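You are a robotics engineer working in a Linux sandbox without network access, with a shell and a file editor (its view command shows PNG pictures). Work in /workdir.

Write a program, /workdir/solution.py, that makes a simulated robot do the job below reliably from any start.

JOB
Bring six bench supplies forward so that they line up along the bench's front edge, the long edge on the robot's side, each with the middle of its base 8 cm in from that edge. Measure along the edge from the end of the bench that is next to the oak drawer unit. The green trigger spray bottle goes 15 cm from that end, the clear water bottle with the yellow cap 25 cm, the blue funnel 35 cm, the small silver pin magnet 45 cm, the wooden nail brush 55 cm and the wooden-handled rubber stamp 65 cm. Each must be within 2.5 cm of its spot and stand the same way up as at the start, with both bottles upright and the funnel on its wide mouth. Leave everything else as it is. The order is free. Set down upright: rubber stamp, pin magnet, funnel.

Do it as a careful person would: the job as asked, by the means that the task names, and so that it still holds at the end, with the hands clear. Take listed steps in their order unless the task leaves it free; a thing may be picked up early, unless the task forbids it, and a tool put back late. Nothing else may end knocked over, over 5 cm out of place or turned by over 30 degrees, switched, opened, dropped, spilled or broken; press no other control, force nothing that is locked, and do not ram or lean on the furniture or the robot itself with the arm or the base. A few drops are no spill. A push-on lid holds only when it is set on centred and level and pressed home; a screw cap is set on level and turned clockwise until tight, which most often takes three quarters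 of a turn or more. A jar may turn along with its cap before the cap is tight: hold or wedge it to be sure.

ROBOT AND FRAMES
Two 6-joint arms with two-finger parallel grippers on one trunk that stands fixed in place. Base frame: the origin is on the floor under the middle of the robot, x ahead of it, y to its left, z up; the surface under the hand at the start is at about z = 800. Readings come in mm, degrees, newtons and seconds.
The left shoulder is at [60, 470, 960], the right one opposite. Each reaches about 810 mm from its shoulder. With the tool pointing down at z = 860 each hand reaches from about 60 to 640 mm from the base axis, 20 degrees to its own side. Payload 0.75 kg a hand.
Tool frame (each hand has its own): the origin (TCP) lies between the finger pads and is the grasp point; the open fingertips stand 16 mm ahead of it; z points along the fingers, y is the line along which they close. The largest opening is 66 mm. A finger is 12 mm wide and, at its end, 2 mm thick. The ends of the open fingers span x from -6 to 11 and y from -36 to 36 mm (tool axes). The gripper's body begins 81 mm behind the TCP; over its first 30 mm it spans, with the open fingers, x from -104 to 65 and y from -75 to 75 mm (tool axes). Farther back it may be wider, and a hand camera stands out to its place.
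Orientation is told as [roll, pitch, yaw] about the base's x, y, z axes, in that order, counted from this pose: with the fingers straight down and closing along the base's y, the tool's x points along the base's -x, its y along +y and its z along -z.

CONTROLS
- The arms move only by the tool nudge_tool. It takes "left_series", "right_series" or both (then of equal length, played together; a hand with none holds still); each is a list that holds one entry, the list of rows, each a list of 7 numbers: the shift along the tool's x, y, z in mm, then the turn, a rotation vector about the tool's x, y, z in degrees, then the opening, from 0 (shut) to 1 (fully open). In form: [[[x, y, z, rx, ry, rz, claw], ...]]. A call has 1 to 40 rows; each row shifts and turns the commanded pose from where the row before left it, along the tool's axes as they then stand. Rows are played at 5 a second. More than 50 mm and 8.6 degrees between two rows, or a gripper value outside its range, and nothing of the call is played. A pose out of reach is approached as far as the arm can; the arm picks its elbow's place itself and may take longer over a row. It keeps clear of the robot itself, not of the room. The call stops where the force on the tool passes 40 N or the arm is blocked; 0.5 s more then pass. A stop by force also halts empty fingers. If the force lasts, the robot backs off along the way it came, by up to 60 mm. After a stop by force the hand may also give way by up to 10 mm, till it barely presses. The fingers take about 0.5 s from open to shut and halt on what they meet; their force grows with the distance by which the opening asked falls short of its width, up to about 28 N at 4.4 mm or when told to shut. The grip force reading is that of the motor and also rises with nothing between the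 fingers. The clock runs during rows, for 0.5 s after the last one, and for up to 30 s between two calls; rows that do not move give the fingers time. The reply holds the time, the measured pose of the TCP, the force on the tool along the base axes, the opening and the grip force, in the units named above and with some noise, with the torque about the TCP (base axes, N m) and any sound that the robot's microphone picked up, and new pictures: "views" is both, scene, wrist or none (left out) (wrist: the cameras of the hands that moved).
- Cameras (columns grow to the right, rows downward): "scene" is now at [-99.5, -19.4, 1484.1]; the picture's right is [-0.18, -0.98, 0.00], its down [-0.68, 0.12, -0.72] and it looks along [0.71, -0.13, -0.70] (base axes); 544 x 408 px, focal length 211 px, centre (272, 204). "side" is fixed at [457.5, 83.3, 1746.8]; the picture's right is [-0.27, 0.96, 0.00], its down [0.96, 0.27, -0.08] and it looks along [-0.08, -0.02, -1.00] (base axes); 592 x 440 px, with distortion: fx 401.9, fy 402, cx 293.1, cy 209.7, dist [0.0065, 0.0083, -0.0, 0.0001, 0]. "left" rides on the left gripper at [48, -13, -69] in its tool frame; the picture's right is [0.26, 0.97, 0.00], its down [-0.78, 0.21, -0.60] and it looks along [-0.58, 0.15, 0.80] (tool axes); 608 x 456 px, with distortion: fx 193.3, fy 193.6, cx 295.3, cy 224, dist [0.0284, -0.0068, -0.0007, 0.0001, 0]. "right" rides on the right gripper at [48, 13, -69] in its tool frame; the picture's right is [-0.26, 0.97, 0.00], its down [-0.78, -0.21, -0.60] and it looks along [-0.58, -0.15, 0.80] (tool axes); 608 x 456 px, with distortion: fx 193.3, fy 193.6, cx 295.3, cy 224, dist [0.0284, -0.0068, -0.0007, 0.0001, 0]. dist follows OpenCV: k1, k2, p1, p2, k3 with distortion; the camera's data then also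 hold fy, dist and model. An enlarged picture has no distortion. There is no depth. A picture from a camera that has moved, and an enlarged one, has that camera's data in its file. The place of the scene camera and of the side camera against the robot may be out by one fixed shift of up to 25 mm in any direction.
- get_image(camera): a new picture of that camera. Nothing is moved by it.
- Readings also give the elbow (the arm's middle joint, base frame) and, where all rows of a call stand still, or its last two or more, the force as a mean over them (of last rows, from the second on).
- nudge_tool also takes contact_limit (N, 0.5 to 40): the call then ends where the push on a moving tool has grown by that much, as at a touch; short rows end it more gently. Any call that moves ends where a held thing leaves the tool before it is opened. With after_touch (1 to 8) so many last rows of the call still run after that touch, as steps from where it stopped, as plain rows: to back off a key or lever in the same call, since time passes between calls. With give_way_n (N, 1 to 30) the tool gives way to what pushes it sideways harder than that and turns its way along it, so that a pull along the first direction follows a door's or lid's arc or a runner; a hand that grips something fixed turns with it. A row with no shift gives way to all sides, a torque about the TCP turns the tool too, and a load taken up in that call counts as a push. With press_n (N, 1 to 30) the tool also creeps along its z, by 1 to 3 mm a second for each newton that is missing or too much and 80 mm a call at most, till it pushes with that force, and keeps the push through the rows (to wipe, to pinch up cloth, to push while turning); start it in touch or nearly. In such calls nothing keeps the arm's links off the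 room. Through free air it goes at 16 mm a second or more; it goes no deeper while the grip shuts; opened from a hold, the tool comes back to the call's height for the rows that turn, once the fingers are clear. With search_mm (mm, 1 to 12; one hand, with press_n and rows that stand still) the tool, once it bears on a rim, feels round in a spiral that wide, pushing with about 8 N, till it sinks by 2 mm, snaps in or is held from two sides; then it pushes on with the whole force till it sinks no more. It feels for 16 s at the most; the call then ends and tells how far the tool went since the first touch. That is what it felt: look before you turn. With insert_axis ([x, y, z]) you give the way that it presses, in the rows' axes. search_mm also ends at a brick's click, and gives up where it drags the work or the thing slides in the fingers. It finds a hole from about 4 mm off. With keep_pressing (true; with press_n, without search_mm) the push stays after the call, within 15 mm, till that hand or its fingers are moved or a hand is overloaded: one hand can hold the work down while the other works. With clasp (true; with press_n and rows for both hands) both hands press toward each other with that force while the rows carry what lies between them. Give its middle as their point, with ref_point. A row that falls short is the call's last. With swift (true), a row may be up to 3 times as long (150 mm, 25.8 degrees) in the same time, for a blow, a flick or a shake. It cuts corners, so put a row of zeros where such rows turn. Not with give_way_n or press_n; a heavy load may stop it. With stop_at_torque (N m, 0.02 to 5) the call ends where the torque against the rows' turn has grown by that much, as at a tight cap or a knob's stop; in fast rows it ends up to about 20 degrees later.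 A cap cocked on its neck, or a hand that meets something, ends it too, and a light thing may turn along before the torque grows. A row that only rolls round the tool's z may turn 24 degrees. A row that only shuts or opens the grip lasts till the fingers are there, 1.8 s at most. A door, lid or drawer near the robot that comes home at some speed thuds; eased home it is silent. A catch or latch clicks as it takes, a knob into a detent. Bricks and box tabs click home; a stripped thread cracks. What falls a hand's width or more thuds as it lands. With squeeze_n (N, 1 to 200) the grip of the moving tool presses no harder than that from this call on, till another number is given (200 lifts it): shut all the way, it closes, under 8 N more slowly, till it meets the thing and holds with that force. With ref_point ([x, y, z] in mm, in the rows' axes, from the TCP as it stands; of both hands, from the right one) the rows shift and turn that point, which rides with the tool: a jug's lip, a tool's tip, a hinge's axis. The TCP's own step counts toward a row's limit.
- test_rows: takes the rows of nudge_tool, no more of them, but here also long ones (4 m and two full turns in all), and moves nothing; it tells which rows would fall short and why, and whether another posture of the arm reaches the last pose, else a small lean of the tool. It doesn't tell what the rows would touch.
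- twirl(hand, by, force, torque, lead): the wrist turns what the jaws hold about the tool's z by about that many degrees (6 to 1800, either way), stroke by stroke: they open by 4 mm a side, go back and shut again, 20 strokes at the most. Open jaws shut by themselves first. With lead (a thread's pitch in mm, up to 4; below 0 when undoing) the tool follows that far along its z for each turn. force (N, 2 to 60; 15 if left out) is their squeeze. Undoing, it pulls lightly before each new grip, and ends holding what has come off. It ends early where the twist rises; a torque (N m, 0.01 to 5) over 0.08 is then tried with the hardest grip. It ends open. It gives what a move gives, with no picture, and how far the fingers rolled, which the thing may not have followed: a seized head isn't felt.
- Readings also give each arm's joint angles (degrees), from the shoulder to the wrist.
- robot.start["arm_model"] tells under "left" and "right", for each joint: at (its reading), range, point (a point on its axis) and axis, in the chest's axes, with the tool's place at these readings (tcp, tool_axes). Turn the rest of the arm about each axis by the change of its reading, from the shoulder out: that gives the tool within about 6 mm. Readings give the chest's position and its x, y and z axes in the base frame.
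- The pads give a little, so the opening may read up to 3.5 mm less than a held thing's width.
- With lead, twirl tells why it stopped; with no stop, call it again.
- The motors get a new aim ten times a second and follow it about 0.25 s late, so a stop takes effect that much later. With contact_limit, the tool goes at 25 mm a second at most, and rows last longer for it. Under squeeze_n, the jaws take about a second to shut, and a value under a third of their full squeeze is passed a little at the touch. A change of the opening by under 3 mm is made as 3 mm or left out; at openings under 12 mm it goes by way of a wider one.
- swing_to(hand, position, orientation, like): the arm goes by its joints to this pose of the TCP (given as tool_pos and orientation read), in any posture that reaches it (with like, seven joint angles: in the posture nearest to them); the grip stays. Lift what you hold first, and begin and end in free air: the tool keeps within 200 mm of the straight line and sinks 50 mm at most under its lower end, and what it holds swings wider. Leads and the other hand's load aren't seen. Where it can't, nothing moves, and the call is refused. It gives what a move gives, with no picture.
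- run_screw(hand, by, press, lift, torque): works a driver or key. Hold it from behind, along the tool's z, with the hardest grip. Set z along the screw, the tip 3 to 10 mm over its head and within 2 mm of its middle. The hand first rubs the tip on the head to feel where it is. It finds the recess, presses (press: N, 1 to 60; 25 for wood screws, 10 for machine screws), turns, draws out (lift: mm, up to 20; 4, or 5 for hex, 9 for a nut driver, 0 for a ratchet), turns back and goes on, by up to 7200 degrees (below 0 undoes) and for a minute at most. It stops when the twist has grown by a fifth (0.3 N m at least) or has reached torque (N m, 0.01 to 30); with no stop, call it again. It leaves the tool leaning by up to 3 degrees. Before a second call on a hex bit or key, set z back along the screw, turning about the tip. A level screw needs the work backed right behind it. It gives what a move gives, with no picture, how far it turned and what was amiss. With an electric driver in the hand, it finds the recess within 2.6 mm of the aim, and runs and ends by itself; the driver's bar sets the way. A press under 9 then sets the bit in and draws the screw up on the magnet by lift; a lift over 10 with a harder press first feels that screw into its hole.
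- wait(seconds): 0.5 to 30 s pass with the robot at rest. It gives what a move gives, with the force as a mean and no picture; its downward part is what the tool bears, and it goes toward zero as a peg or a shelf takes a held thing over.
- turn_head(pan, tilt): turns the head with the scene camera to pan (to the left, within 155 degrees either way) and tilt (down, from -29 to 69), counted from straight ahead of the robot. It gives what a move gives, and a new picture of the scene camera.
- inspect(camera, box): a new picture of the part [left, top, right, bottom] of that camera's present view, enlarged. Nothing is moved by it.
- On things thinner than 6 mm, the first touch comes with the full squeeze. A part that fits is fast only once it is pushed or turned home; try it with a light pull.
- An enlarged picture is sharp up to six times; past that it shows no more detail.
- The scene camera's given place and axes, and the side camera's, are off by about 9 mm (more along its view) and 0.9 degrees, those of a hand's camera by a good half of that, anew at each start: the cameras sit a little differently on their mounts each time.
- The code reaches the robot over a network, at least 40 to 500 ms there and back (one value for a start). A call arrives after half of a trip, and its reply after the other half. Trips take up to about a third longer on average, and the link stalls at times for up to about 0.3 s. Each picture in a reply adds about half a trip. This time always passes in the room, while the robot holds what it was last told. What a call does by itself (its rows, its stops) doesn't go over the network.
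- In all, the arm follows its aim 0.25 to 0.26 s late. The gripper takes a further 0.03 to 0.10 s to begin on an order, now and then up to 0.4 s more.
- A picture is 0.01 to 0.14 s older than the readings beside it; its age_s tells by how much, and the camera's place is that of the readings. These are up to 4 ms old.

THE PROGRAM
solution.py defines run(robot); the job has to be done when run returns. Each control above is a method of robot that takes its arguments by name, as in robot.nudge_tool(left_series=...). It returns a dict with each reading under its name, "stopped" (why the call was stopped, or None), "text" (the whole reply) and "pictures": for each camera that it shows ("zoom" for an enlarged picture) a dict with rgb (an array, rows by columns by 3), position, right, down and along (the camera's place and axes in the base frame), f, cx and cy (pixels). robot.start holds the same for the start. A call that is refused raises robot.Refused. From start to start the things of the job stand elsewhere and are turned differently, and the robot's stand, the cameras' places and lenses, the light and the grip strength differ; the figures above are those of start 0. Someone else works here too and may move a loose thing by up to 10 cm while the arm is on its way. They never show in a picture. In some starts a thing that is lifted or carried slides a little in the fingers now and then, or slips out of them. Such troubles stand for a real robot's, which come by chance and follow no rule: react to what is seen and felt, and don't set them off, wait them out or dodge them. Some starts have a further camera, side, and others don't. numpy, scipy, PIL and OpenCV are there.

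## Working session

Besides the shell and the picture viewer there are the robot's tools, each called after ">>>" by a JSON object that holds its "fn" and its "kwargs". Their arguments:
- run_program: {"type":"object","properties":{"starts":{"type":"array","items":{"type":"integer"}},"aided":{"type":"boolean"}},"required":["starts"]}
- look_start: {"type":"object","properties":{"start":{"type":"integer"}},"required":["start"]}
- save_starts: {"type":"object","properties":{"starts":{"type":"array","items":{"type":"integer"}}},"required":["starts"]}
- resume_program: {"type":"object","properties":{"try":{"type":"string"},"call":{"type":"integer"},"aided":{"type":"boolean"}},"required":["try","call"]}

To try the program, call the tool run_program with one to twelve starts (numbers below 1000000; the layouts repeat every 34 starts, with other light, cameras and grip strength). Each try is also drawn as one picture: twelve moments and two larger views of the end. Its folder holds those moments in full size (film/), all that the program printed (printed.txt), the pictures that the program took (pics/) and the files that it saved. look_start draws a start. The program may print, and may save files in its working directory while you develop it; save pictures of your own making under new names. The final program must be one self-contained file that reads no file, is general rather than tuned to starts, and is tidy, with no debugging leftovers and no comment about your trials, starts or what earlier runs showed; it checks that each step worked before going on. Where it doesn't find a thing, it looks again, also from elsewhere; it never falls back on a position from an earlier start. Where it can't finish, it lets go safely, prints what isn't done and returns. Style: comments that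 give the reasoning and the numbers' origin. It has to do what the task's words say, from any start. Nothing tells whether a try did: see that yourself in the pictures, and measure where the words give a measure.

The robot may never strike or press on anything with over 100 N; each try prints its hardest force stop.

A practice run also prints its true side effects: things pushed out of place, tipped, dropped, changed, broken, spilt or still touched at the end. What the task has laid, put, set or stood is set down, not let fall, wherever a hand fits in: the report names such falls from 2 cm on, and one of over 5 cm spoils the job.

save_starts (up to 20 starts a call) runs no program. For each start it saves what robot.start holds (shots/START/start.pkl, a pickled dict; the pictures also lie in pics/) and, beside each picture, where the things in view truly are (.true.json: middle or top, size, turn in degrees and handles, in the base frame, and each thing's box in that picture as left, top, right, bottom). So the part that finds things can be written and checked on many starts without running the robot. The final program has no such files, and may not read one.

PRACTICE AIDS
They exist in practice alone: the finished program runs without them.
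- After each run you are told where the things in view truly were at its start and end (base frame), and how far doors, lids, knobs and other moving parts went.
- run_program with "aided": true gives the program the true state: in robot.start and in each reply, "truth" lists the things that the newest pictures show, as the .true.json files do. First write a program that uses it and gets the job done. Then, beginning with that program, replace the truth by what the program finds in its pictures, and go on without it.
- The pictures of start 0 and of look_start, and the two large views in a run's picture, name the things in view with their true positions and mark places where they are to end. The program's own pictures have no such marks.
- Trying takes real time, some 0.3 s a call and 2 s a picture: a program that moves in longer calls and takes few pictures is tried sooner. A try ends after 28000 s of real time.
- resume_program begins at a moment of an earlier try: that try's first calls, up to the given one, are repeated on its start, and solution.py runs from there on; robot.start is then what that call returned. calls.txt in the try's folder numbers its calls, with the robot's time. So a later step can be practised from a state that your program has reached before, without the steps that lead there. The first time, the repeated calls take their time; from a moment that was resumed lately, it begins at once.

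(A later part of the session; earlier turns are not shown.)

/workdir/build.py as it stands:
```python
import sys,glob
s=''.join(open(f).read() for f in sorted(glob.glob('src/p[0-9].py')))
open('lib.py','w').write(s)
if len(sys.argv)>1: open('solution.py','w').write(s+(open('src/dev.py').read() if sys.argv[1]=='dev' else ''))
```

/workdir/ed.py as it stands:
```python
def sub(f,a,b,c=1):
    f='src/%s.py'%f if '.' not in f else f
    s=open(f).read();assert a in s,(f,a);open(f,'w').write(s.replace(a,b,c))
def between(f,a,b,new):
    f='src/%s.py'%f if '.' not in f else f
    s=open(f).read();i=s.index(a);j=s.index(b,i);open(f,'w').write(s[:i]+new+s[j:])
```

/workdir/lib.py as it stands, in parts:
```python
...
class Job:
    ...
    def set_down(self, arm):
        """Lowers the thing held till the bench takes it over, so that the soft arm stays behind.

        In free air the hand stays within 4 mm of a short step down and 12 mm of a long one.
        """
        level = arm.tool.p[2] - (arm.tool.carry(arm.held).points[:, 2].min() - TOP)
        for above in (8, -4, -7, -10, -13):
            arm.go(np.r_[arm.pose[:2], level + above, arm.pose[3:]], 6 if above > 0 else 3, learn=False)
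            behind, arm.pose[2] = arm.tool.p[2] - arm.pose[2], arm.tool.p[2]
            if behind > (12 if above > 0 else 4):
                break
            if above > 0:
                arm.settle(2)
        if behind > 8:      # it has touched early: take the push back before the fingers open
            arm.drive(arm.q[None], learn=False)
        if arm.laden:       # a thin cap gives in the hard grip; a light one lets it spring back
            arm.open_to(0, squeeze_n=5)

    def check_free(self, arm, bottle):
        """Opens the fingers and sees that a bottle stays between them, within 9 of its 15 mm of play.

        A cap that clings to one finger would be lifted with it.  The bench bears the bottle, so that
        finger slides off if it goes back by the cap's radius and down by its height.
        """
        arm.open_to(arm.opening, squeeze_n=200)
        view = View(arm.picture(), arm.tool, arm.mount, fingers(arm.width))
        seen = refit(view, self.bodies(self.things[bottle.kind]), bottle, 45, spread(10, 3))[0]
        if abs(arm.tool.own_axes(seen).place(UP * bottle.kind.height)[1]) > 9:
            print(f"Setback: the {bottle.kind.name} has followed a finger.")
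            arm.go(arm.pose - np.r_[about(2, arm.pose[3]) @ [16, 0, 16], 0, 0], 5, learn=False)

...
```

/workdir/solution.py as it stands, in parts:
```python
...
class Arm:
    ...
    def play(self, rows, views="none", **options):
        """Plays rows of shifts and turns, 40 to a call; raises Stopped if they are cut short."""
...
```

>>> {"fn": "resume_program", "kwargs": {"try": "035_start9194", "call": 97, "aided": true}}

```text
start 9194: the program ran to its end; ended at 163 s after 10 calls; force stops 0; side effects: none; picture: runs/068_start9194/film.png
truly, at the start (base frame, mm): nail brush middle [390.0, 12.0, 817.0], turned -90.0 degrees; laminate bench middle [810.0, 700.0, 400.0], turned -90.0 degrees; rubber stamp middle [676.0, 272.0, 839.0], turned -90.0 degrees; steel pin magnet middle [617.0, 253.0, 813.0], turned -26.0 degrees; trigger spray bottle middle [538.0, -265.0, 912.0], turned -90.0 degrees; water bottle middle [465.0, -112.0, 906.0], turned 179.0 degrees; funnel middle [650.0, 70.0, 862.0], turned -90.0 degrees; lid middle [465.0, -112.0, 1010.0], turned 179.0 degrees; spray bottle trigger middle [538.0, -234.0, 980.0], turned to -0.0 degrees (shut 0.0, open 20.0)
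truly, at the end (base frame, mm): nail brush middle [353.0, 147.0, 817.0], turned -90.0 degrees; laminate bench middle [810.0, 700.0, 400.0], turned -90.0 degrees; rubber stamp middle [676.0, 272.0, 839.0], turned -90.0 degrees; steel pin magnet middle [617.0, 253.0, 813.0], turned -26.0 degrees; trigger spray bottle middle [538.0, -265.0, 912.0], turned -90.0 degrees; water bottle middle [353.0, -131.0, 906.0], turned -173.0 degrees; funnel middle [650.0, 70.0, 862.0], turned -90.0 degrees; lid middle [353.0, -131.0, 1010.0], turned -173.0 degrees; spray bottle trigger middle [538.0, -234.0, 980.0], turned to -0.0 degrees (shut 0.0, open 20.0); big amethyst cluster middle [612.0, 477.0, 829.0], turned -90.0 degrees; pale amethyst middle [659.0, 459.0, 829.0], turned -90.0 degrees; long dark amethyst middle [655.0, 509.0, 824.0], turned -90.0 degrees; small dark amethyst middle [683.0, 451.0, 818.0], turned -90.0 degrees
truly, parts that move: spray bottle trigger turns from 0 (shut) to 20 (open) degrees: -0 at the start, -0 to -0 on the way, -0 at the end
before [ 363. -153. 1005.] ([354.0, -151.0, 907.0], -180.0, 1, [800.0, 1014.0])
Setback: the water bottle has followed a finger.
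anchored [ 363. -153. 1005.]
let go [ 347. -155.  988.] ([353.0, -131.0, 906.0], -173.0, 0, [800.0, 1013.0])
backed off [ 306. -161. 1057.] ([353.0, -131.0, 906.0], -173.0, 0, [800.0, 1013.0])
```

>>> {"fn": "resume_program", "kwargs": {"try": "051_start9194", "call": 724, "aided": true}}

```text
start 9194: the program ran to its end; ended at 1015 s after 10 calls; force stops 0; side effects: none; picture: runs/069_start9194/film.png
truly, at the start (base frame, mm): nail brush middle [390.0, 12.0, 817.0], turned -90.0 degrees; laminate bench middle [810.0, 700.0, 400.0], turned -90.0 degrees; rubber stamp middle [676.0, 272.0, 839.0], turned -90.0 degrees; steel pin magnet middle [617.0, 253.0, 813.0], turned -26.0 degrees; trigger spray bottle middle [538.0, -265.0, 912.0], turned -90.0 degrees; water bottle middle [465.0, -112.0, 906.0], turned 179.0 degrees; funnel middle [650.0, 70.0, 862.0], turned -90.0 degrees; lid middle [465.0, -112.0, 1010.0], turned 179.0 degrees; spray bottle trigger middle [538.0, -234.0, 980.0], turned to -0.0 degrees (shut 0.0, open 20.0)
truly, at the end (base frame, mm): nail brush middle [353.0, 147.0, 817.0], turned -90.0 degrees; laminate bench middle [810.0, 700.0, 400.0], turned -90.0 degrees; rubber stamp middle [676.0, 272.0, 839.0], turned -90.0 degrees; steel pin magnet middle [617.0, 253.0, 813.0], turned -26.0 degrees; trigger spray bottle middle [538.0, -265.0, 912.0], turned -90.0 degrees; water bottle middle [453.0, -69.0, 906.0], turned -171.0 degrees; funnel middle [650.0, 70.0, 862.0], turned -90.0 degrees; lid middle [453.0, -69.0, 1010.0], turned -171.0 degrees; spray bottle trigger middle [538.0, -234.0, 980.0], turned to -0.0 degrees (shut 0.0, open 20.0); big amethyst cluster middle [612.0, 477.0, 829.0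], turned -90.0 degrees; pale amethyst middle [659.0, 459.0, 829.0], turned -90.0 degrees; long dark amethyst middle [655.0, 509.0, 824.0], turned -90.0 degrees; measuring jug middle [750.0, -270.0, 872.0], turned -90.0 degrees; small dark amethyst middle [683.0, 451.0, 818.0], turned -90.0 degrees
truly, parts that move: spray bottle trigger turns from 0 (shut) to 20 (open) degrees: -0 at the start, -0 to -0 on the way, -0 at the end
before [ 460.  -90. 1005.] ([453.0, -88.0, 907.0], -175.0, 0, [800.0, 1013.0])
Setback: the water bottle has followed a finger.
anchored [ 462.  -90. 1005.]
let go [444. -92. 985.] ([453.0, -69.0, 906.0], -171.0, 0, [800.0, 1013.0])
backed off [ 406.  -98. 1055.] ([453.0, -69.0, 906.0], -171.0, 0, [800.0, 1013.0])
```

>>> {"fn": "resume_program", "kwargs": {"try": "050_start9194", "call": 158, "aided": true}}

```text
start 9194: the program ran to its end; ended at 241 s after 10 calls; force stops 0; side effects: none; picture: runs/070_start9194/film.png
truly, at the start (base frame, mm): nail brush middle [390.0, 12.0, 817.0], turned -90.0 degrees; laminate bench middle [810.0, 700.0, 400.0], turned -90.0 degrees; rubber stamp middle [676.0, 272.0, 839.0], turned -90.0 degrees; steel pin magnet middle [617.0, 253.0, 813.0], turned -26.0 degrees; trigger spray bottle middle [538.0, -265.0, 912.0], turned -90.0 degrees; water bottle middle [465.0, -112.0, 906.0], turned 179.0 degrees; funnel middle [650.0, 70.0, 862.0], turned -90.0 degrees; lid middle [465.0, -112.0, 1010.0], turned 179.0 degrees; spray bottle trigger middle [538.0, -234.0, 980.0], turned to -0.0 degrees (shut 0.0, open 20.0)
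truly, at the end (base frame, mm): nail brush middle [353.0, 147.0, 817.0], turned -90.0 degrees; laminate bench middle [810.0, 700.0, 400.0], turned -90.0 degrees; rubber stamp middle [676.0, 272.0, 839.0], turned -90.0 degrees; steel pin magnet middle [617.0, 253.0, 813.0], turned -26.0 degrees; trigger spray bottle middle [538.0, -265.0, 912.0], turned -90.0 degrees; water bottle middle [450.0, -87.0, 906.0], turned -179.0 degrees; funnel middle [650.0, 70.0, 862.0], turned -90.0 degrees; lid middle [450.0, -87.0, 1010.0], turned -179.0 degrees; spray bottle trigger middle [538.0, -234.0, 980.0], turned to -0.0 degrees (shut 0.0, open 20.0); big amethyst cluster middle [612.0, 477.0, 829.0], turned -90.0 degrees; measuring jug middle [750.0, -270.0, 872.0], turned -90.0 degrees; pale amethyst middle [659.0, 459.0, 829.0], turned -90.0 degrees; long dark amethyst middle [655.0, 509.0, 824.0], turned -90.0 degrees; small dark amethyst middle [683.0, 451.0, 818.0], turned -90.0 degrees
truly, parts that move: spray bottle trigger turns from 0 (shut) to 20 (open) degrees: -0 at the start, -0 to -0 on the way, -0 at the end
before [ 464. -109. 1000.] ([453.0, -107.0, 908.0], -179.0, 1, [801.0, 1015.0])
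Setback: the water bottle has followed a finger.
anchored [ 464. -109. 1000.]
let go [ 447. -111.  983.] ([449.0, -90.0, 907.0], -179.0, 2, [800.0, 1015.0])
backed off [ 410. -117. 1051.] ([450.0, -87.0, 906.0], -179.0, 0, [800.0, 1013.0])
```

```bash
cd /workdir && cp solution_037.py solution.py
```

```text
(no output)
```

```bash
cd /workdir && python3 - <<'E'
from ed import *
sub('p4','''        if arm.laden:       # a thin cap gives in the hard grip; a light one lets it spring back
''','''        if arm.laden:       # a bottle comes free more gently from a light grip than from the hardest
''')
sub('p4','''        """Opens the fingers and sees that a bottle stays between them, within 9 of its 15 mm of play.

        A cap that clings to one finger would be lifted with it.  The bench bears the bottle, so that
        finger slides off if it goes back by the cap's radius and down by its height.
''','''        """Opens the fingers and sees that a bottle stays between them, within 9 of its 15 mm of play.

        A cap that clings to one finger would be lifted with it.  The bench bears the bottle, so that
        finger slides off if it goes back and down by the cap's radius of 16 mm.
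''')
E
python3 build.py final && diff solution_037.py solution.py; python3 -m pyflakes solution.py 2>&1 | head; awk 'length>120' solution.py | wc -l; python3 -c "import solution"; md5sum solution.py; cp solution.py solution_071.py; rm -rf src_071; cp -r src src_071; cat ev.sh
```

```text
1482a1483,1497
>         if arm.laden:       # a bottle comes free more gently from a light grip than from the hardest
>             arm.open_to(0, squeeze_n=5)
> 
>     def check_free(self, arm, bottle):
>         """Opens the fingers and sees that a bottle stays between them, within 9 of its 15 mm of play.
> 
>         A cap that clings to one finger would be lifted with it.  The bench bears the bottle, so that
>         finger slides off if it goes back and down by the cap's radius of 16 mm.
>         """
>         arm.open_to(arm.opening, squeeze_n=200)
>         view = View(arm.picture(), arm.tool, arm.mount, fingers(arm.width))
>         seen = refit(view, self.bodies(self.things[bottle.kind]), bottle, 45, spread(10, 3))[0]
>         if abs(arm.tool.own_axes(seen).place(UP * bottle.kind.height)[1]) > 9:
>             print(f"Setback: the {bottle.kind.name} has followed a finger.")
>             arm.go(arm.pose - np.r_[about(2, arm.pose[3]) @ [16, 0, 16], 0, 0], 5, learn=False)
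1485c1500
<         """Enters the thing in the map where it now stands; the fingers open as the arm withdraws."""
---
>         """Enters the thing in the map where it now stands; the fingers open before the arm withdraws."""
1488a1504,1505
>         if thing.kind.heavy and arm.width > 3:
>             self.attempt(arm, lambda: self.check_free(arm, thing))
python3.13: No module named pyflakes
0
15e0841beff70672fd0c6e41989b4aef  solution.py
# events of runs: ev.sh 018
for d in runs/$1*; do echo "== ${d#runs/}"; grep -E 'MOVE|!!|TROUB|gripped|down@|END|Trace|Error' $d/dev.txt | grep -v 'TROUBLE in \(drive\|take\|set_down\|settle\)' | sed 's/  */ /g; s/\[ /[/g; s/ (.* hand): the / /; s/ on the tool.*//; s/;.*//; s/stopped in //; s/ miss.*//; s/\.0\b//g; s/\. / /g; s/\.\]/]/g' | awk '/^MOVE/{printf "%s%s", (line~/!!|TROUB|Error/?line "\n":""), ""; line=$0; next} /^END/{printf "%s%s\n", (line~/!!|TROUB|Error/?line "\n":""), $0; next} {line=line " |" $0}' | cut -c1-330; done
```

>>> {"fn": "run_program", "kwargs": {"starts": [10200,10201,10202,10203,10204,10205,10206,10207,10208,10209,10213,10214]}}

```text
start 10200: the program ran to its end; ended at 415 s after 258 calls; force stops 0; side effects: none; picture: runs/071_start10200/film.png
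truly, at the start (base frame, mm): nail brush middle [438.0, 161.0, 817.0], turned -90.0 degrees; laminate bench middle [810.0, 750.0, 400.0], turned -90.0 degrees; rubber stamp middle [488.0, 177.0, 839.0], turned -90.0 degrees; steel pin magnet middle [618.0, 276.0, 813.0], turned 164.0 degrees; trigger spray bottle middle [487.0, -179.0, 912.0], turned -90.0 degrees; water bottle middle [550.0, -10.0, 906.0], turned -90.0 degrees; funnel middle [669.0, 150.0, 862.0], turned 0.0 degrees; spray bottle trigger middle [487.0, -148.0, 980.0], turned to -0.0 degrees (shut 0.0, open 20.0); lid middle [550.0, -10.0, 1010.0], turned -90.0 degrees
truly, at the end (base frame, mm): nail brush middle [349.0, 200.0, 817.0], turned -127.0 degrees; laminate bench middle [810.0, 750.0, 400.0], turned -90.0 degrees; rubber stamp middle [355.0, 296.0, 839.0], turned -90.0 degrees; steel pin magnet middle [350.0, 99.0, 813.0], turned 164.0 degrees; trigger spray bottle middle [357.0, -199.0, 912.0], turned -131.0 degrees; water bottle middle [349.0, -103.0, 906.0], turned -93.0 degrees; funnel middle [360.0, 3.0, 862.0], turned -1.0 degrees; spray bottle trigger middle [377.0, -176.0, 980.0], turned to -0.0 degrees (shut 0.0, open 20.0); lid middle [349.0, -103.0, 1010.0], turned -93.0 degrees; big amethyst cluster middle [612.0, 527.0, 829.0], turned -90.0 degrees; pale amethyst middle [659.0, 509.0, 829.0], turned -90.0 degrees; long dark amethyst middle [655.0, 559.0, 824.0], turned -90.0 degrees
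truly, parts that move: spray bottle trigger turns from 0 (shut) to 20 (open) degrees: -0 at the start, -0 to -0 on the way, -0 at the end

start 10201: the program ran to its end; ended at 478 s after 344 calls; force stops 0; side effects: none; picture: runs/071_start10201/film.png
truly, at the start (base frame, mm): nail brush middle [372.0, 85.0, 817.0], turned -90.0 degrees; laminate bench middle [810.0, 700.0, 400.0], turned -90.0 degrees; rubber stamp middle [585.0, 244.0, 839.0], turned -90.0 degrees; steel pin magnet middle [497.0, 188.0, 813.0], turned 177.0 degrees; trigger spray bottle middle [536.0, -201.0, 912.0], turned -90.0 degrees; water bottle middle [550.0, -60.0, 906.0], turned -90.0 degrees; funnel middle [650.0, 70.0, 862.0], turned -90.0 degrees; spray bottle trigger middle [536.0, -170.0, 980.0], turned to -0.0 degrees (shut 0.0, open 20.0); lid middle [550.0, -60.0, 1010.0], turned -90.0 degrees; big amethyst cluster middle [612.0, 477.0, 829.0], turned -90.0 degrees; pale amethyst middle [659.0, 459.0, 829.0], turned -90.0 degrees
truly, at the end (base frame, mm): nail brush middle [352.0, 150.0, 817.0], turned -89.0 degrees; laminate bench middle [810.0, 700.0, 400.0], turned -90.0 degrees; rubber stamp middle [351.0, 256.0, 839.0], turned -91.0 degrees; steel pin magnet middle [351.0, 54.0, 813.0], turned -166.0 degrees; trigger spray bottle middle [356.0, -251.0, 912.0], turned -130.0 degrees; water bottle middle [348.0, -153.0, 906.0], turned -141.0 degrees; funnel middle [345.0, -53.0, 862.0], turned -143.0 degrees; spray bottle trigger middle [376.0, -228.0, 980.0], turned to -0.0 degrees (shut 0.0, open 20.0); lid middle [348.0, -153.0, 1010.0], turned -141.0 degrees; big amethyst cluster middle [612.0, 477.0, 829.0], turned -90.0 degrees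; small bismuth bar middle [603.0, 549.0, 812.0], turned -90.0 degrees; pale amethyst middle [659.0, 459.0, 829.0], turned -90.0 degrees; bismuth crystal middle [622.0, 556.0, 816.0], turned -90.0 degrees; long dark amethyst middle [655.0, 509.0, 824.0], turned -90.0 degrees; green bismuth note middle [624.0, 570.0, 808.0], its own corners [[601.0, 593.0, 809.0], [596.0, 551.0, 808.0], [648.0, 543.0, 808.0], [646.0, 598.0, 808.0]], 100% lying open; small dark amethyst middle [683.0, 451.0, 818.0], turned -90.0 degrees
truly, parts that move: spray bottle trigger turns from 0 (shut) to 20 (open) degrees: -0 at the start, -0 to -0 on the way, -0 at the end
Setback: the pin magnet is not where it was.

start 10202: the program ran to its end; ended at 386 s after 252 calls; force stops 0; side effects: none; picture: runs/071_start10202/film.png
truly, at the start (base frame, mm): nail brush middle [342.0, 108.0, 817.0], turned -90.0 degrees; laminate bench middle [760.0, 700.0, 400.0], turned -90.0 degrees; rubber stamp middle [630.0, 199.0, 839.0], turned -90.0 degrees; steel pin magnet middle [431.0, 151.0, 813.0], turned -173.0 degrees; trigger spray bottle middle [504.0, -208.0, 912.0], turned -90.0 degrees; water bottle middle [494.0, -2.0, 906.0], turned -90.0 degrees; funnel middle [600.0, 70.0, 862.0], turned -90.0 degrees; lid middle [494.0, -2.0, 1010.0], turned -90.0 degrees; spray bottle trigger middle [504.0, -177.0, 980.0], turned to -0.0 degrees (shut 0.0, open 20.0); big amethyst cluster middle [562.0, 477.0, 829.0], turned -90.0 degrees; pale amethyst middle [609.0, 459.0, 829.0], turned -90.0 degrees
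truly, at the end (base frame, mm): nail brush middle [302.0, 149.0, 817.0], turned -100.0 degrees; laminate bench middle [760.0, 700.0, 400.0], turned -90.0 degrees; rubber stamp middle [302.0, 244.0, 839.0], turned -171.0 degrees; steel pin magnet middle [302.0, 49.0, 813.0], turned -173.0 degrees; trigger spray bottle middle [299.0, -245.0, 912.0], turned -90.0 degrees; water bottle middle [301.0, -157.0, 906.0], turned -100.0 degrees; funnel middle [294.0, -56.0, 862.0], turned -140.0 degrees; spray bottle trigger middle [299.0, -214.0, 980.0], turned to -0.0 degrees (shut 0.0, open 20.0); lid middle [301.0, -157.0, 1010.0], turned -100.0 degrees; big amethyst cluster middle [562.0, 477.0, 829.0], turned -90.0 degrees; pale amethyst middle [609.0, 459.0, 829.0], turned -90.0 degrees; long dark amethyst middle [605.0, 509.0, 824.0], turned -90.0 degrees; green bismuth note middle [574.0, 570.0, 808.0], its own corners [[551.0, 593.0, 809.0], [546.0, 551.0, 808.0], [598.0, 543.0, 808.0], [596.0, 598.0, 808.0]], 100% lying open; alabaster slab middle [609.0, 570.0, 814.0], turned -90.0 degrees; peach stilbite on basalt middle [568.0, 632.0, 820.0], turned -90.0 degrees; green stilbite note middle [562.0, 634.0, 808.0], its own corners [[540.0, 664.0, 808.0], [539.0, 606.0, 808.0], [591.0, 617.0, 808.0], [588.0, 655.0, 808.0]], 100% lying open
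truly, parts that move: spray bottle trigger turns from 0 (shut) to 20 (open) degrees: -0 at the start, -0 to -0 on the way, -0 at the end

start 10203: the program ran to its end; ended at 366 s after 239 calls; force stops 0; side effects: none; picture: runs/071_start10203/film.png
truly, at the start (base frame, mm): nail brush middle [515.0, 187.0, 817.0], turned -90.0 degrees; laminate bench middle [810.0, 750.0, 400.0], turned -90.0 degrees; rubber stamp middle [491.0, 383.0, 839.0], turned -90.0 degrees; steel pin magnet middle [506.0, 272.0, 813.0], turned -30.0 degrees; trigger spray bottle middle [463.0, -109.0, 912.0], turned -90.0 degrees; water bottle middle [550.0, -10.0, 906.0], turned -90.0 degrees; funnel middle [650.0, 120.0, 862.0], turned -90.0 degrees; spray bottle trigger middle [463.0, -78.0, 980.0], turned to -0.0 degrees (shut 0.0, open 20.0); lid middle [550.0, -10.0, 1010.0], turned -90.0 degrees; big amethyst cluster middle [612.0, 527.0, 829.0], turned -90.0 degrees; pale amethyst middle [659.0, 509.0, 829.0], turned -90.0 degrees
truly, at the end (base frame, mm): nail brush middle [352.0, 196.0, 817.0], turned -90.0 degrees; laminate bench middle [810.0, 750.0, 400.0], turned -90.0 degrees; rubber stamp middle [350.0, 299.0, 839.0], turned -91.0 degrees; steel pin magnet middle [353.0, 104.0, 813.0], turned -29.0 degrees; trigger spray bottle middle [349.0, -198.0, 912.0], turned -91.0 degrees; water bottle middle [352.0, -105.0, 906.0], turned -130.0 degrees; funnel middle [347.0, -4.0, 862.0], turned -140.0 degrees; spray bottle trigger middle [350.0, -167.0, 980.0], turned to -0.0 degrees (shut 0.0, open 20.0); lid middle [352.0, -105.0, 1010.0], turned -130.0 degrees; big amethyst cluster middle [612.0, 527.0, 829.0], turned -90.0 degrees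; pale amethyst middle [659.0, 509.0, 829.0], turned -90.0 degrees; long dark amethyst middle [655.0, 559.0, 824.0], turned -90.0 degrees
truly, parts that move: spray bottle trigger turns from 0 (shut) to 20 (open) degrees: -0 at the start, -0 to -0 on the way, -0 at the end

start 10204: the program ran to its end; ended at 428 s after 289 calls; force stops 0; side effects: none; picture: runs/071_start10204/film.png
truly, at the start (base frame, mm): nail brush middle [360.0, 48.0, 817.0], turned -90.0 degrees; laminate bench middle [810.0, 700.0, 400.0], turned -90.0 degrees; rubber stamp middle [581.0, 361.0, 839.0], turned -90.0 degrees; steel pin magnet middle [444.0, 208.0, 813.0], turned -151.0 degrees; trigger spray bottle middle [597.0, -244.0, 912.0], turned -90.0 degrees; water bottle middle [550.0, -60.0, 906.0], turned -90.0 degrees; funnel middle [650.0, 70.0, 862.0], turned -90.0 degrees; lid middle [550.0, -60.0, 1010.0], turned -90.0 degrees; spray bottle trigger middle [597.0, -213.0, 980.0], turned to -0.0 degrees (shut 0.0, open 20.0)
truly, at the end (base frame, mm): nail brush middle [351.0, 149.0, 817.0], turned -119.0 degrees; laminate bench middle [810.0, 700.0, 400.0], turned -90.0 degrees; rubber stamp middle [350.0, 249.0, 839.0], turned -90.0 degrees; steel pin magnet middle [352.0, 52.0, 813.0], turned -131.0 degrees; trigger spray bottle middle [362.0, -253.0, 912.0], turned -169.0 degrees; water bottle middle [348.0, -155.0, 906.0], turned -111.0 degrees; funnel middle [344.0, -55.0, 862.0], turned -140.0 degrees; spray bottle trigger middle [392.0, -248.0, 980.0], turned to -0.0 degrees (shut 0.0, open 20.0); lid middle [348.0, -155.0, 1010.0], turned -111.0 degrees; big amethyst cluster middle [612.0, 477.0, 829.0], turned -90.0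 degrees; pale amethyst middle [659.0, 459.0, 829.0], turned -90.0 degrees; bismuth crystal middle [622.0, 556.0, 816.0], turned -90.0 degrees; long dark amethyst middle [655.0, 509.0, 824.0], turned -90.0 degrees; green bismuth note middle [624.0, 570.0, 808.0], its own corners [[601.0, 593.0, 809.0], [596.0, 551.0, 808.0], [648.0, 543.0, 808.0], [646.0, 598.0, 808.0]], 100% lying open
truly, parts that move: spray bottle trigger turns from 0 (shut) to 20 (open) degrees: -0 at the start, -0 to -0 on the way, -0 at the end

start 10205: the program ran to its end; ended at 481 s after 301 calls; force stops 0; side effects: none; picture: runs/071_start10205/film.png
truly, at the start (base frame, mm): nail brush middle [411.0, 138.0, 817.0], turned -90.0 degrees; laminate bench middle [810.0, 750.0, 400.0], turned -90.0 degrees; rubber stamp middle [606.0, 404.0, 839.0], turned -90.0 degrees; steel pin magnet middle [478.0, 120.0, 813.0], turned 124.0 degrees; trigger spray bottle middle [623.0, -160.0, 912.0], turned -90.0 degrees; water bottle middle [550.0, -10.0, 906.0], turned -90.0 degrees; funnel middle [650.0, 120.0, 862.0], turned -90.0 degrees; lid middle [550.0, -10.0, 1010.0], turned -90.0 degrees; spray bottle trigger middle [623.0, -129.0, 980.0], turned to -0.0 degrees (shut 0.0, open 20.0)
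truly, at the end (base frame, mm): nail brush middle [352.0, 197.0, 817.0], turned 26.0 degrees; laminate bench middle [810.0, 750.0, 400.0], turned -90.0 degrees; rubber stamp middle [353.0, 296.0, 839.0], turned -101.0 degrees; steel pin magnet middle [350.0, 104.0, 813.0], turned 124.0 degrees; trigger spray bottle middle [360.0, -201.0, 912.0], turned -160.0 degrees; water bottle middle [348.0, -107.0, 906.0], turned -90.0 degrees; funnel middle [345.0, -5.0, 862.0], turned -139.0 degrees; spray bottle trigger middle [389.0, -191.0, 980.0], turned to -0.0 degrees (shut 0.0, open 20.0); lid middle [348.0, -107.0, 1010.0], turned -90.0 degrees; big amethyst cluster middle [612.0, 527.0, 829.0], turned -90.0 degrees; pale amethyst middle [659.0, 509.0, 829.0], turned -90.0 degrees; small bismuth bar middle [603.0, 599.0, 812.0], turned -90.0 degrees; long dark amethyst middle [655.0, 559.0, 824.0], turned -90.0 degrees; bismuth crystal middle [622.0, 606.0, 816.0], turned -90.0 degrees
truly, parts that move: spray bottle trigger turns from 0 (shut) to 20 (open) degrees: -0 at the start, -0 to -0 on the way, -0 at the end; ultrasonic bath timer knob turns from 0 (shut) to 270 (open) degrees: 0 at the start, 0 to 0 on the way, 0 at the end

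start 10206: the program ran to its end; ended at 499 s after 261 calls; force stops 0; side effects: none; picture: runs/071_start10206/film.png
truly, at the start (base frame, mm): nail brush middle [564.0, 19.0, 817.0], turned -90.0 degrees; laminate bench middle [860.0, 800.0, 400.0], turned -90.0 degrees; rubber stamp middle [618.0, 328.0, 839.0], turned -90.0 degrees; steel pin magnet middle [553.0, 296.0, 813.0], turned 108.0 degrees; trigger spray bottle middle [518.0, -123.0, 912.0], turned -90.0 degrees; water bottle middle [627.0, 48.0, 906.0], turned 180.0 degrees; funnel middle [700.0, 170.0, 862.0], turned -90.0 degrees; spray bottle trigger middle [518.0, -92.0, 980.0], turned to -0.0 degrees (shut 0.0, open 20.0); lid middle [627.0, 48.0, 1010.0], turned 180.0 degrees
truly, at the end (base frame, mm): nail brush middle [408.0, 245.0, 817.0], turned 8.0 degrees; laminate bench middle [860.0, 800.0, 400.0], turned -90.0 degrees; rubber stamp middle [404.0, 350.0, 839.0], turned -90.0 degrees; steel pin magnet middle [402.0, 151.0, 813.0], turned 108.0 degrees; trigger spray bottle middle [407.0, -151.0, 912.0], turned -150.0 degrees; water bottle middle [400.0, -50.0, 906.0], turned -171.0 degrees; funnel middle [392.0, 50.0, 862.0], turned -142.0 degrees; spray bottle trigger middle [433.0, -136.0, 980.0], turned to -0.0 degrees (shut 0.0, open 20.0); lid middle [400.0, -50.0, 1010.0], turned -171.0 degrees; big amethyst cluster middle [662.0, 577.0, 829.0], turned -90.0 degrees
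truly, parts that move: spray bottle trigger turns from 0 (shut) to 20 (open) degrees: -0 at the start, -0 to -0 on the way, -0 at the end

start 10207: the program ran to its end; ended at 467 s after 249 calls; force stops 0; side effects: none; picture: runs/071_start10207/film.png
truly, at the start (base frame, mm): nail brush middle [354.0, 69.0, 817.0], turned -90.0 degrees; laminate bench middle [760.0, 700.0, 400.0], turned -90.0 degrees; rubber stamp middle [528.0, 318.0, 839.0], turned -90.0 degrees; steel pin magnet middle [394.0, 154.0, 813.0], turned -39.0 degrees; trigger spray bottle middle [443.0, -260.0, 912.0], turned -90.0 degrees; water bottle middle [500.0, -60.0, 906.0], turned -90.0 degrees; funnel middle [600.0, 70.0, 862.0], turned -90.0 degrees; spray bottle trigger middle [443.0, -229.0, 980.0], turned to -0.0 degrees (shut 0.0, open 20.0); lid middle [500.0, -60.0, 1010.0], turned -90.0 degrees; big amethyst cluster middle [562.0, 477.0, 829.0], turned -90.0 degrees; pale amethyst middle [609.0, 459.0, 829.0], turned -90.0 degrees; small dark amethyst middle [633.0, 451.0, 818.0], turned -90.0 degrees; measuring jug middle [700.0, -270.0, 872.0], turned -90.0 degrees; field-found fluorite middle [748.0, 155.0, 818.0], turned -90.0 degrees; field-found quartz middle [746.0, 246.0, 818.0], turned -90.0 degrees; long dark amethyst middle [605.0, 509.0, 824.0], turned -90.0 degrees
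truly, at the end (base frame, mm): nail brush middle [301.0, 148.0, 817.0], turned -80.0 degrees; laminate bench middle [760.0, 700.0, 400.0], turned -90.0 degrees; rubber stamp middle [302.0, 246.0, 839.0], turned -90.0 degrees; steel pin magnet middle [302.0, 52.0, 813.0], turned -18.0 degrees; trigger spray bottle middle [297.0, -250.0, 912.0], turned -90.0 degrees; water bottle middle [308.0, -154.0, 906.0], turned -119.0 degrees; funnel middle [292.0, -52.0, 862.0], turned -141.0 degrees; spray bottle trigger middle [297.0, -219.0, 980.0], turned to -0.0 degrees (shut 0.0, open 20.0); lid middle [308.0, -154.0, 1010.0], turned -119.0 degrees; big amethyst cluster middle [562.0, 477.0, 829.0], turned -90.0 degrees; pale amethyst middle [609.0, 459.0, 829.0], turned -90.0 degrees; long dark amethyst middle [605.0, 509.0, 824.0], turned -90.0 degrees; bismuth crystal middle [572.0, 556.0, 816.0], turned -90.0 degrees; green bismuth note middle [574.0, 570.0, 808.0], its own corners [[551.0, 593.0, 809.0], [546.0, 551.0, 808.0], [598.0, 543.0, 808.0], [596.0, 598.0, 808.0]], 100% lying open; small dark amethyst middle [633.0, 451.0, 818.0], turned -90.0 degrees; alabaster slab middle [609.0, 570.0, 814.0], turned -90.0 degrees
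truly, parts that move: spray bottle trigger turns from 0 (shut) to 20 (open) degrees: -0 at the start, -0 to -0 on the way, -0 at the end

start 10208: the program ran to its end; ended at 474 s after 267 calls; force stops 0; side effects: none; picture: runs/071_start10208/film.png
truly, at the start (base frame, mm): nail brush middle [352.0, 225.0, 817.0], turned -90.0 degrees; laminate bench middle [760.0, 800.0, 400.0], turned -90.0 degrees; rubber stamp middle [640.0, 332.0, 839.0], turned -90.0 degrees; steel pin magnet middle [490.0, 338.0, 813.0], turned -46.0 degrees; trigger spray bottle middle [428.0, -35.0, 912.0], turned -90.0 degrees; water bottle middle [500.0, 40.0, 906.0], turned -90.0 degrees; funnel middle [598.0, 171.0, 862.0], turned -180.0 degrees; spray bottle trigger middle [428.0, -4.0, 980.0], turned to -0.0 degrees (shut 0.0, open 20.0); lid middle [500.0, 40.0, 1010.0], turned -90.0 degrees; big amethyst cluster middle [562.0, 577.0, 829.0], turned -90.0 degrees; pale amethyst middle [609.0, 559.0, 829.0], turned -90.0 degrees
truly, at the end (base frame, mm): nail brush middle [304.0, 248.0, 817.0], turned -89.0 degrees; laminate bench middle [760.0, 800.0, 400.0], turned -90.0 degrees; rubber stamp middle [301.0, 348.0, 839.0], turned -170.0 degrees; steel pin magnet middle [302.0, 152.0, 813.0], turned -45.0 degrees; trigger spray bottle middle [297.0, -151.0, 912.0], turned -91.0 degrees; water bottle middle [301.0, -52.0, 906.0], turned -120.0 degrees; funnel middle [290.0, 53.0, 862.0], turned -179.0 degrees; spray bottle trigger middle [297.0, -120.0, 980.0], turned to -0.0 degrees (shut 0.0, open 20.0); big amethyst cluster middle [562.0, 577.0, 829.0], turned -90.0 degrees; pale amethyst middle [609.0, 559.0, 829.0], turned -90.0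 degrees; small dark amethyst middle [633.0, 551.0, 818.0], turned -90.0 degrees; long dark amethyst middle [605.0, 609.0, 824.0], turned -90.0 degrees; small bismuth bar middle [553.0, 649.0, 812.0], turned -90.0 degrees; lid middle [301.0, -52.0, 1010.0], turned -120.0 degrees; bismuth crystal middle [572.0, 656.0, 816.0], turned -90.0 degrees; grey and purple jasper middle [669.0, 571.0, 822.0], turned -90.0 degrees
truly, parts that move: spray bottle trigger turns from 0 (shut) to 20 (open) degrees: -0 at the start, -0 to -0 on the way, -0 at the end
Setback: the funnel is not where it was.

start 10209: the program ran to its end; ended at 444 s after 324 calls; force stops 0; side effects: none; picture: runs/071_start10209/film.png
truly, at the start (base frame, mm): nail brush middle [440.0, 159.0, 817.0], turned -90.0 degrees; laminate bench middle [860.0, 800.0, 400.0], turned -90.0 degrees; rubber stamp middle [585.0, 191.0, 839.0], turned -90.0 degrees; steel pin magnet middle [627.0, 270.0, 813.0], turned -161.0 degrees; trigger spray bottle middle [498.0, -7.0, 912.0], turned -90.0 degrees; water bottle middle [600.0, 40.0, 906.0], turned -90.0 degrees; funnel middle [700.0, 170.0, 862.0], turned -90.0 degrees; spray bottle trigger middle [498.0, 24.0, 980.0], turned to -0.0 degrees (shut 0.0, open 20.0); lid middle [600.0, 40.0, 1010.0], turned -90.0 degrees
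truly, at the end (base frame, mm): nail brush middle [401.0, 246.0, 817.0], turned -89.0 degrees; laminate bench middle [860.0, 800.0, 400.0], turned -90.0 degrees; rubber stamp middle [401.0, 347.0, 839.0], turned -90.0 degrees; steel pin magnet middle [401.0, 148.0, 813.0], turned 130.0 degrees; trigger spray bottle middle [414.0, -152.0, 912.0], turned -169.0 degrees; water bottle middle [400.0, -56.0, 906.0], turned -79.0 degrees; funnel middle [393.0, 49.0, 862.0], turned -144.0 degrees; spray bottle trigger middle [444.0, -146.0, 980.0], turned to -0.0 degrees (shut 0.0, open 20.0); lid middle [400.0, -56.0, 1010.0], turned -79.0 degrees; big amethyst cluster middle [662.0, 577.0, 829.0], turned -90.0 degrees
truly, parts that move: spray bottle trigger turns from 0 (shut) to 20 (open) degrees: -0 at the start, -0 to -0 on the way, -0 at the end
Setback: the pin magnet is not where it was.

start 10213: the program ran to its end; ended at 441 s after 301 calls; force stops 0; side effects: none; picture: runs/071_start10213/film.png
truly, at the start (base frame, mm): nail brush middle [363.0, 58.0, 817.0], turned -90.0 degrees; laminate bench middle [810.0, 750.0, 400.0], turned -90.0 degrees; rubber stamp middle [531.0, 232.0, 839.0], turned -90.0 degrees; steel pin magnet middle [531.0, 158.0, 813.0], turned -23.0 degrees; trigger spray bottle middle [630.0, -146.0, 912.0], turned -90.0 degrees; water bottle middle [493.0, -53.0, 906.0], turned -89.0 degrees; funnel middle [650.0, 120.0, 862.0], turned -90.0 degrees; lid middle [493.0, -53.0, 1010.0], turned -89.0 degrees; spray bottle trigger middle [630.0, -115.0, 980.0], turned to -0.0 degrees (shut 0.0, open 20.0)
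truly, at the end (base frame, mm): nail brush middle [353.0, 200.0, 817.0], turned -89.0 degrees; laminate bench middle [810.0, 750.0, 400.0], turned -90.0 degrees; rubber stamp middle [353.0, 304.0, 839.0], turned -89.0 degrees; steel pin magnet middle [351.0, 104.0, 813.0], turned -43.0 degrees; trigger spray bottle middle [358.0, -194.0, 912.0], turned -99.0 degrees; water bottle middle [353.0, -101.0, 906.0], turned -90.0 degrees; funnel middle [345.0, -4.0, 862.0], turned -139.0 degrees; spray bottle trigger middle [363.0, -163.0, 980.0], turned to -0.0 degrees (shut 0.0, open 20.0); lid middle [353.0, -101.0, 1010.0], turned -90.0 degrees; big amethyst cluster middle [612.0, 527.0, 829.0], turned -90.0 degrees; pale amethyst middle [659.0, 509.0, 829.0], turned -90.0 degrees
truly, parts that move: spray bottle trigger turns from 0 (shut) to 20 (open) degrees: -0 at the start, -0 to -0 on the way, -0 at the end; ultrasonic bath timer knob turns from 0 (shut) to 270 (open) degrees: 0 at the start, 0 to 0 on the way, 0 at the end; ultrasonic bath power button slides from 0 (shut) to 2 (open) mm: -0 at the start, -0 to -0 on the way, -0 at the end

start 10214: the program ran to its end; ended at 477 s after 283 calls; force stops 0; side effects: none; picture: runs/071_start10214/film.png
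truly, at the start (base frame, mm): nail brush middle [390.0, 12.0, 817.0], turned -90.0 degrees; laminate bench middle [810.0, 700.0, 400.0], turned -90.0 degrees; rubber stamp middle [676.0, 272.0, 839.0], turned -90.0 degrees; steel pin magnet middle [617.0, 253.0, 813.0], turned -26.0 degrees; trigger spray bottle middle [538.0, -265.0, 912.0], turned -90.0 degrees; water bottle middle [465.0, -112.0, 906.0], turned 179.0 degrees; funnel middle [650.0, 70.0, 862.0], turned -90.0 degrees; lid middle [465.0, -112.0, 1010.0], turned 179.0 degrees; spray bottle trigger middle [538.0, -234.0, 980.0], turned to -0.0 degrees (shut 0.0, open 20.0)
truly, at the end (base frame, mm): nail brush middle [352.0, 148.0, 817.0], turned -90.0 degrees; laminate bench middle [810.0, 700.0, 400.0], turned -90.0 degrees; rubber stamp middle [353.0, 247.0, 839.0], turned -169.0 degrees; steel pin magnet middle [349.0, 50.0, 813.0], turned 14.0 degrees; trigger spray bottle middle [356.0, -250.0, 912.0], turned -141.0 degrees; water bottle middle [350.0, -156.0, 906.0], turned 180.0 degrees; funnel middle [342.0, -51.0, 862.0], turned -138.0 degrees; spray bottle trigger middle [380.0, -231.0, 980.0], turned to -0.0 degrees (shut 0.0, open 20.0); lid middle [350.0, -156.0, 1010.0], turned 180.0 degrees; big amethyst cluster middle [612.0, 477.0, 829.0], turned -90.0 degrees; pale amethyst middle [659.0, 459.0, 829.0], turned -90.0 degrees; small bismuth bar middle [603.0, 549.0, 812.0], turned -90.0 degrees; long dark amethyst middle [655.0, 509.0, 824.0], turned -90.0 degrees; bismuth crystal middle [622.0, 556.0, 816.0], turned -90.0 degrees; green bismuth note middle [624.0, 570.0, 808.0], its own corners [[601.0, 593.0, 809.0], [596.0, 551.0, 808.0], [648.0, 543.0, 808.0], [646.0,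 597.0, 808.0]], 100% lying open; small dark amethyst middle [683.0, 451.0, 818.0], turned -90.0 degrees
truly, parts that move: spray bottle trigger turns from 0 (shut) to 20 (open) degrees: -0 at the start, -0 to -0 on the way, -0 at the end
```

```bash
cd /workdir && md5sum solution.py && cat > meas.py <<'E'
import sys,numpy as np
# start benchx benchy | brush x y | stamp x y | magnet x y | spray x y yaw | water x y | funnel x y yaw
for l in sys.stdin:
    v=list(map(float,l.split()))
    if not v: continue
    c=np.array(v[1:3])-[460,1100]; u=lambda a:np.array([np.cos(np.radians(a)),np.sin(np.radians(a))])
    P=[(v[3:5],550),(v[5:7],650),(v[7:9],450),(np.array(v[9:11])+9.5*u(v[11]),150),(v[12:14],250),(np.array(v[14:16])-10*u(v[16]),350)]
    e=[np.linalg.norm(np.array(p)-c-[0,a]) for p,a in P]; print(int(v[0]),np.round(e).astype(int),'max %.0f'%max(e))
E
python3 meas.py <<'E'
10200 810 750 349 200 355 296 350 99 357 -199 -131 349 -103 360 3 -1
10201 810 700 352 150 351 256 351 54 356 -251 -130 348 -153 345 -53 -143
10202 760 700 302 149 302 244 302 49 299 -245 -90 301 -157 294 -56 -140
10203 810 750 352 196 350 299 353 104 349 -198 -91 352 -105 347 -4 -140
10204 810 700 351 149 350 249 352 52 362 -253 -169 348 -155 344 -55 -140
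10205 810 750 352 197 353 296 350 104 360 -201 -160 348 -107 345 -5 -139
10206 860 800 408 245 404 350 402 151 407 -151 -150 400 -50 392 50 -142
10207 760 700 301 148 302 246 302 52 297 -250 -90 308 -154 292 -52 -141
10208 760 800 304 248 301 348 302 152 297 -151 -91 301 -52 290 53 -179
10209 860 800 401 246 401 347 401 148 414 -152 -169 400 -56 393 49 -144
10213 810 750 353 200 353 304 351 104 358 -194 -99 353 -101 345 -4 -139
10214 810 700 352 148 353 247 349 50 356 -250 -141 350 -156 342 -51 -138
E
python3 -c "
from PIL import Image
im=Image.open('runs/071_start10214/film.png');print(im.size);im.thumbnail((1300,1300));im.save('/tmp/f.png')"
```

```text
15e0841beff70672fd0c6e41989b4aef  solution.py
10200 [1 6 1 6 3 3] max 6
10201 [2 6 4 8 4 4] max 8
10202 [2 6 2 5 7 2] max 7
10203 [4 1 5 8 5 5] max 8
10204 [1 1 3 6 5 2] max 6
10205 [4 5 4 4 7 3] max 7
10206 [9 4 2 6 0 6] max 9
10207 [ 2  4  3 10  9  4] max 10
10208 [ 4  2  3 11  2  3] max 11
10209 [4 3 2 6 6 5] max 6
10213 [3 5 4 7 3 4] max 7
10214 [3 4 1 6 6 6] max 6
(1280, 1000)
```

View /tmp/f.png

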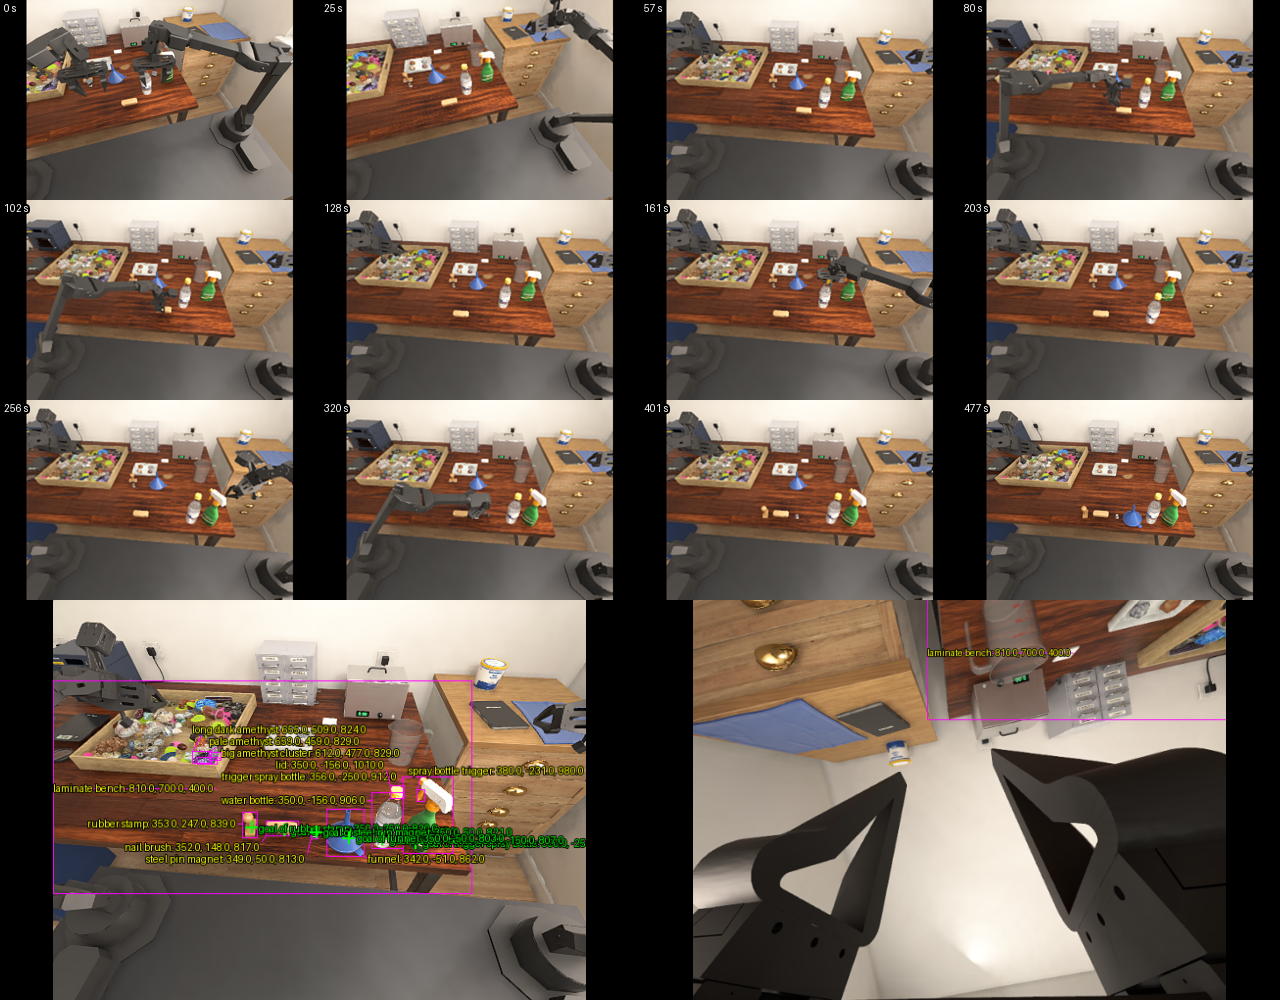

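```bash
cd /workdir && md5sum solution.py solution_071.py && wc -l solution.py && cat meas.py && ls runs | tail -5
```

```text
15e0841beff70672fd0c6e41989b4aef  solution.py
15e0841beff70672fd0c6e41989b4aef  solution_071.py
1592 solution.py
import sys,numpy as np
# start benchx benchy | brush x y | stamp x y | magnet x y | spray x y yaw | water x y | funnel x y yaw
for l in sys.stdin:
    v=list(map(float,l.split()))
    if not v: continue
    c=np.array(v[1:3])-[460,1100]; u=lambda a:np.array([np.cos(np.radians(a)),np.sin(np.radians(a))])
    P=[(v[3:5],550),(v[5:7],650),(v[7:9],450),(np.array(v[9:11])+9.5*u(v[11]),150),(v[12:14],250),(np.array(v[14:16])-10*u(v[16]),350)]
    e=[np.linalg.norm(np.array(p)-c-[0,a]) for p,a in P]; print(int(v[0]),np.round(e).astype(int),'max %.0f'%max(e))
071_start10207
071_start10208
071_start10209
071_start10213
071_start10214
```

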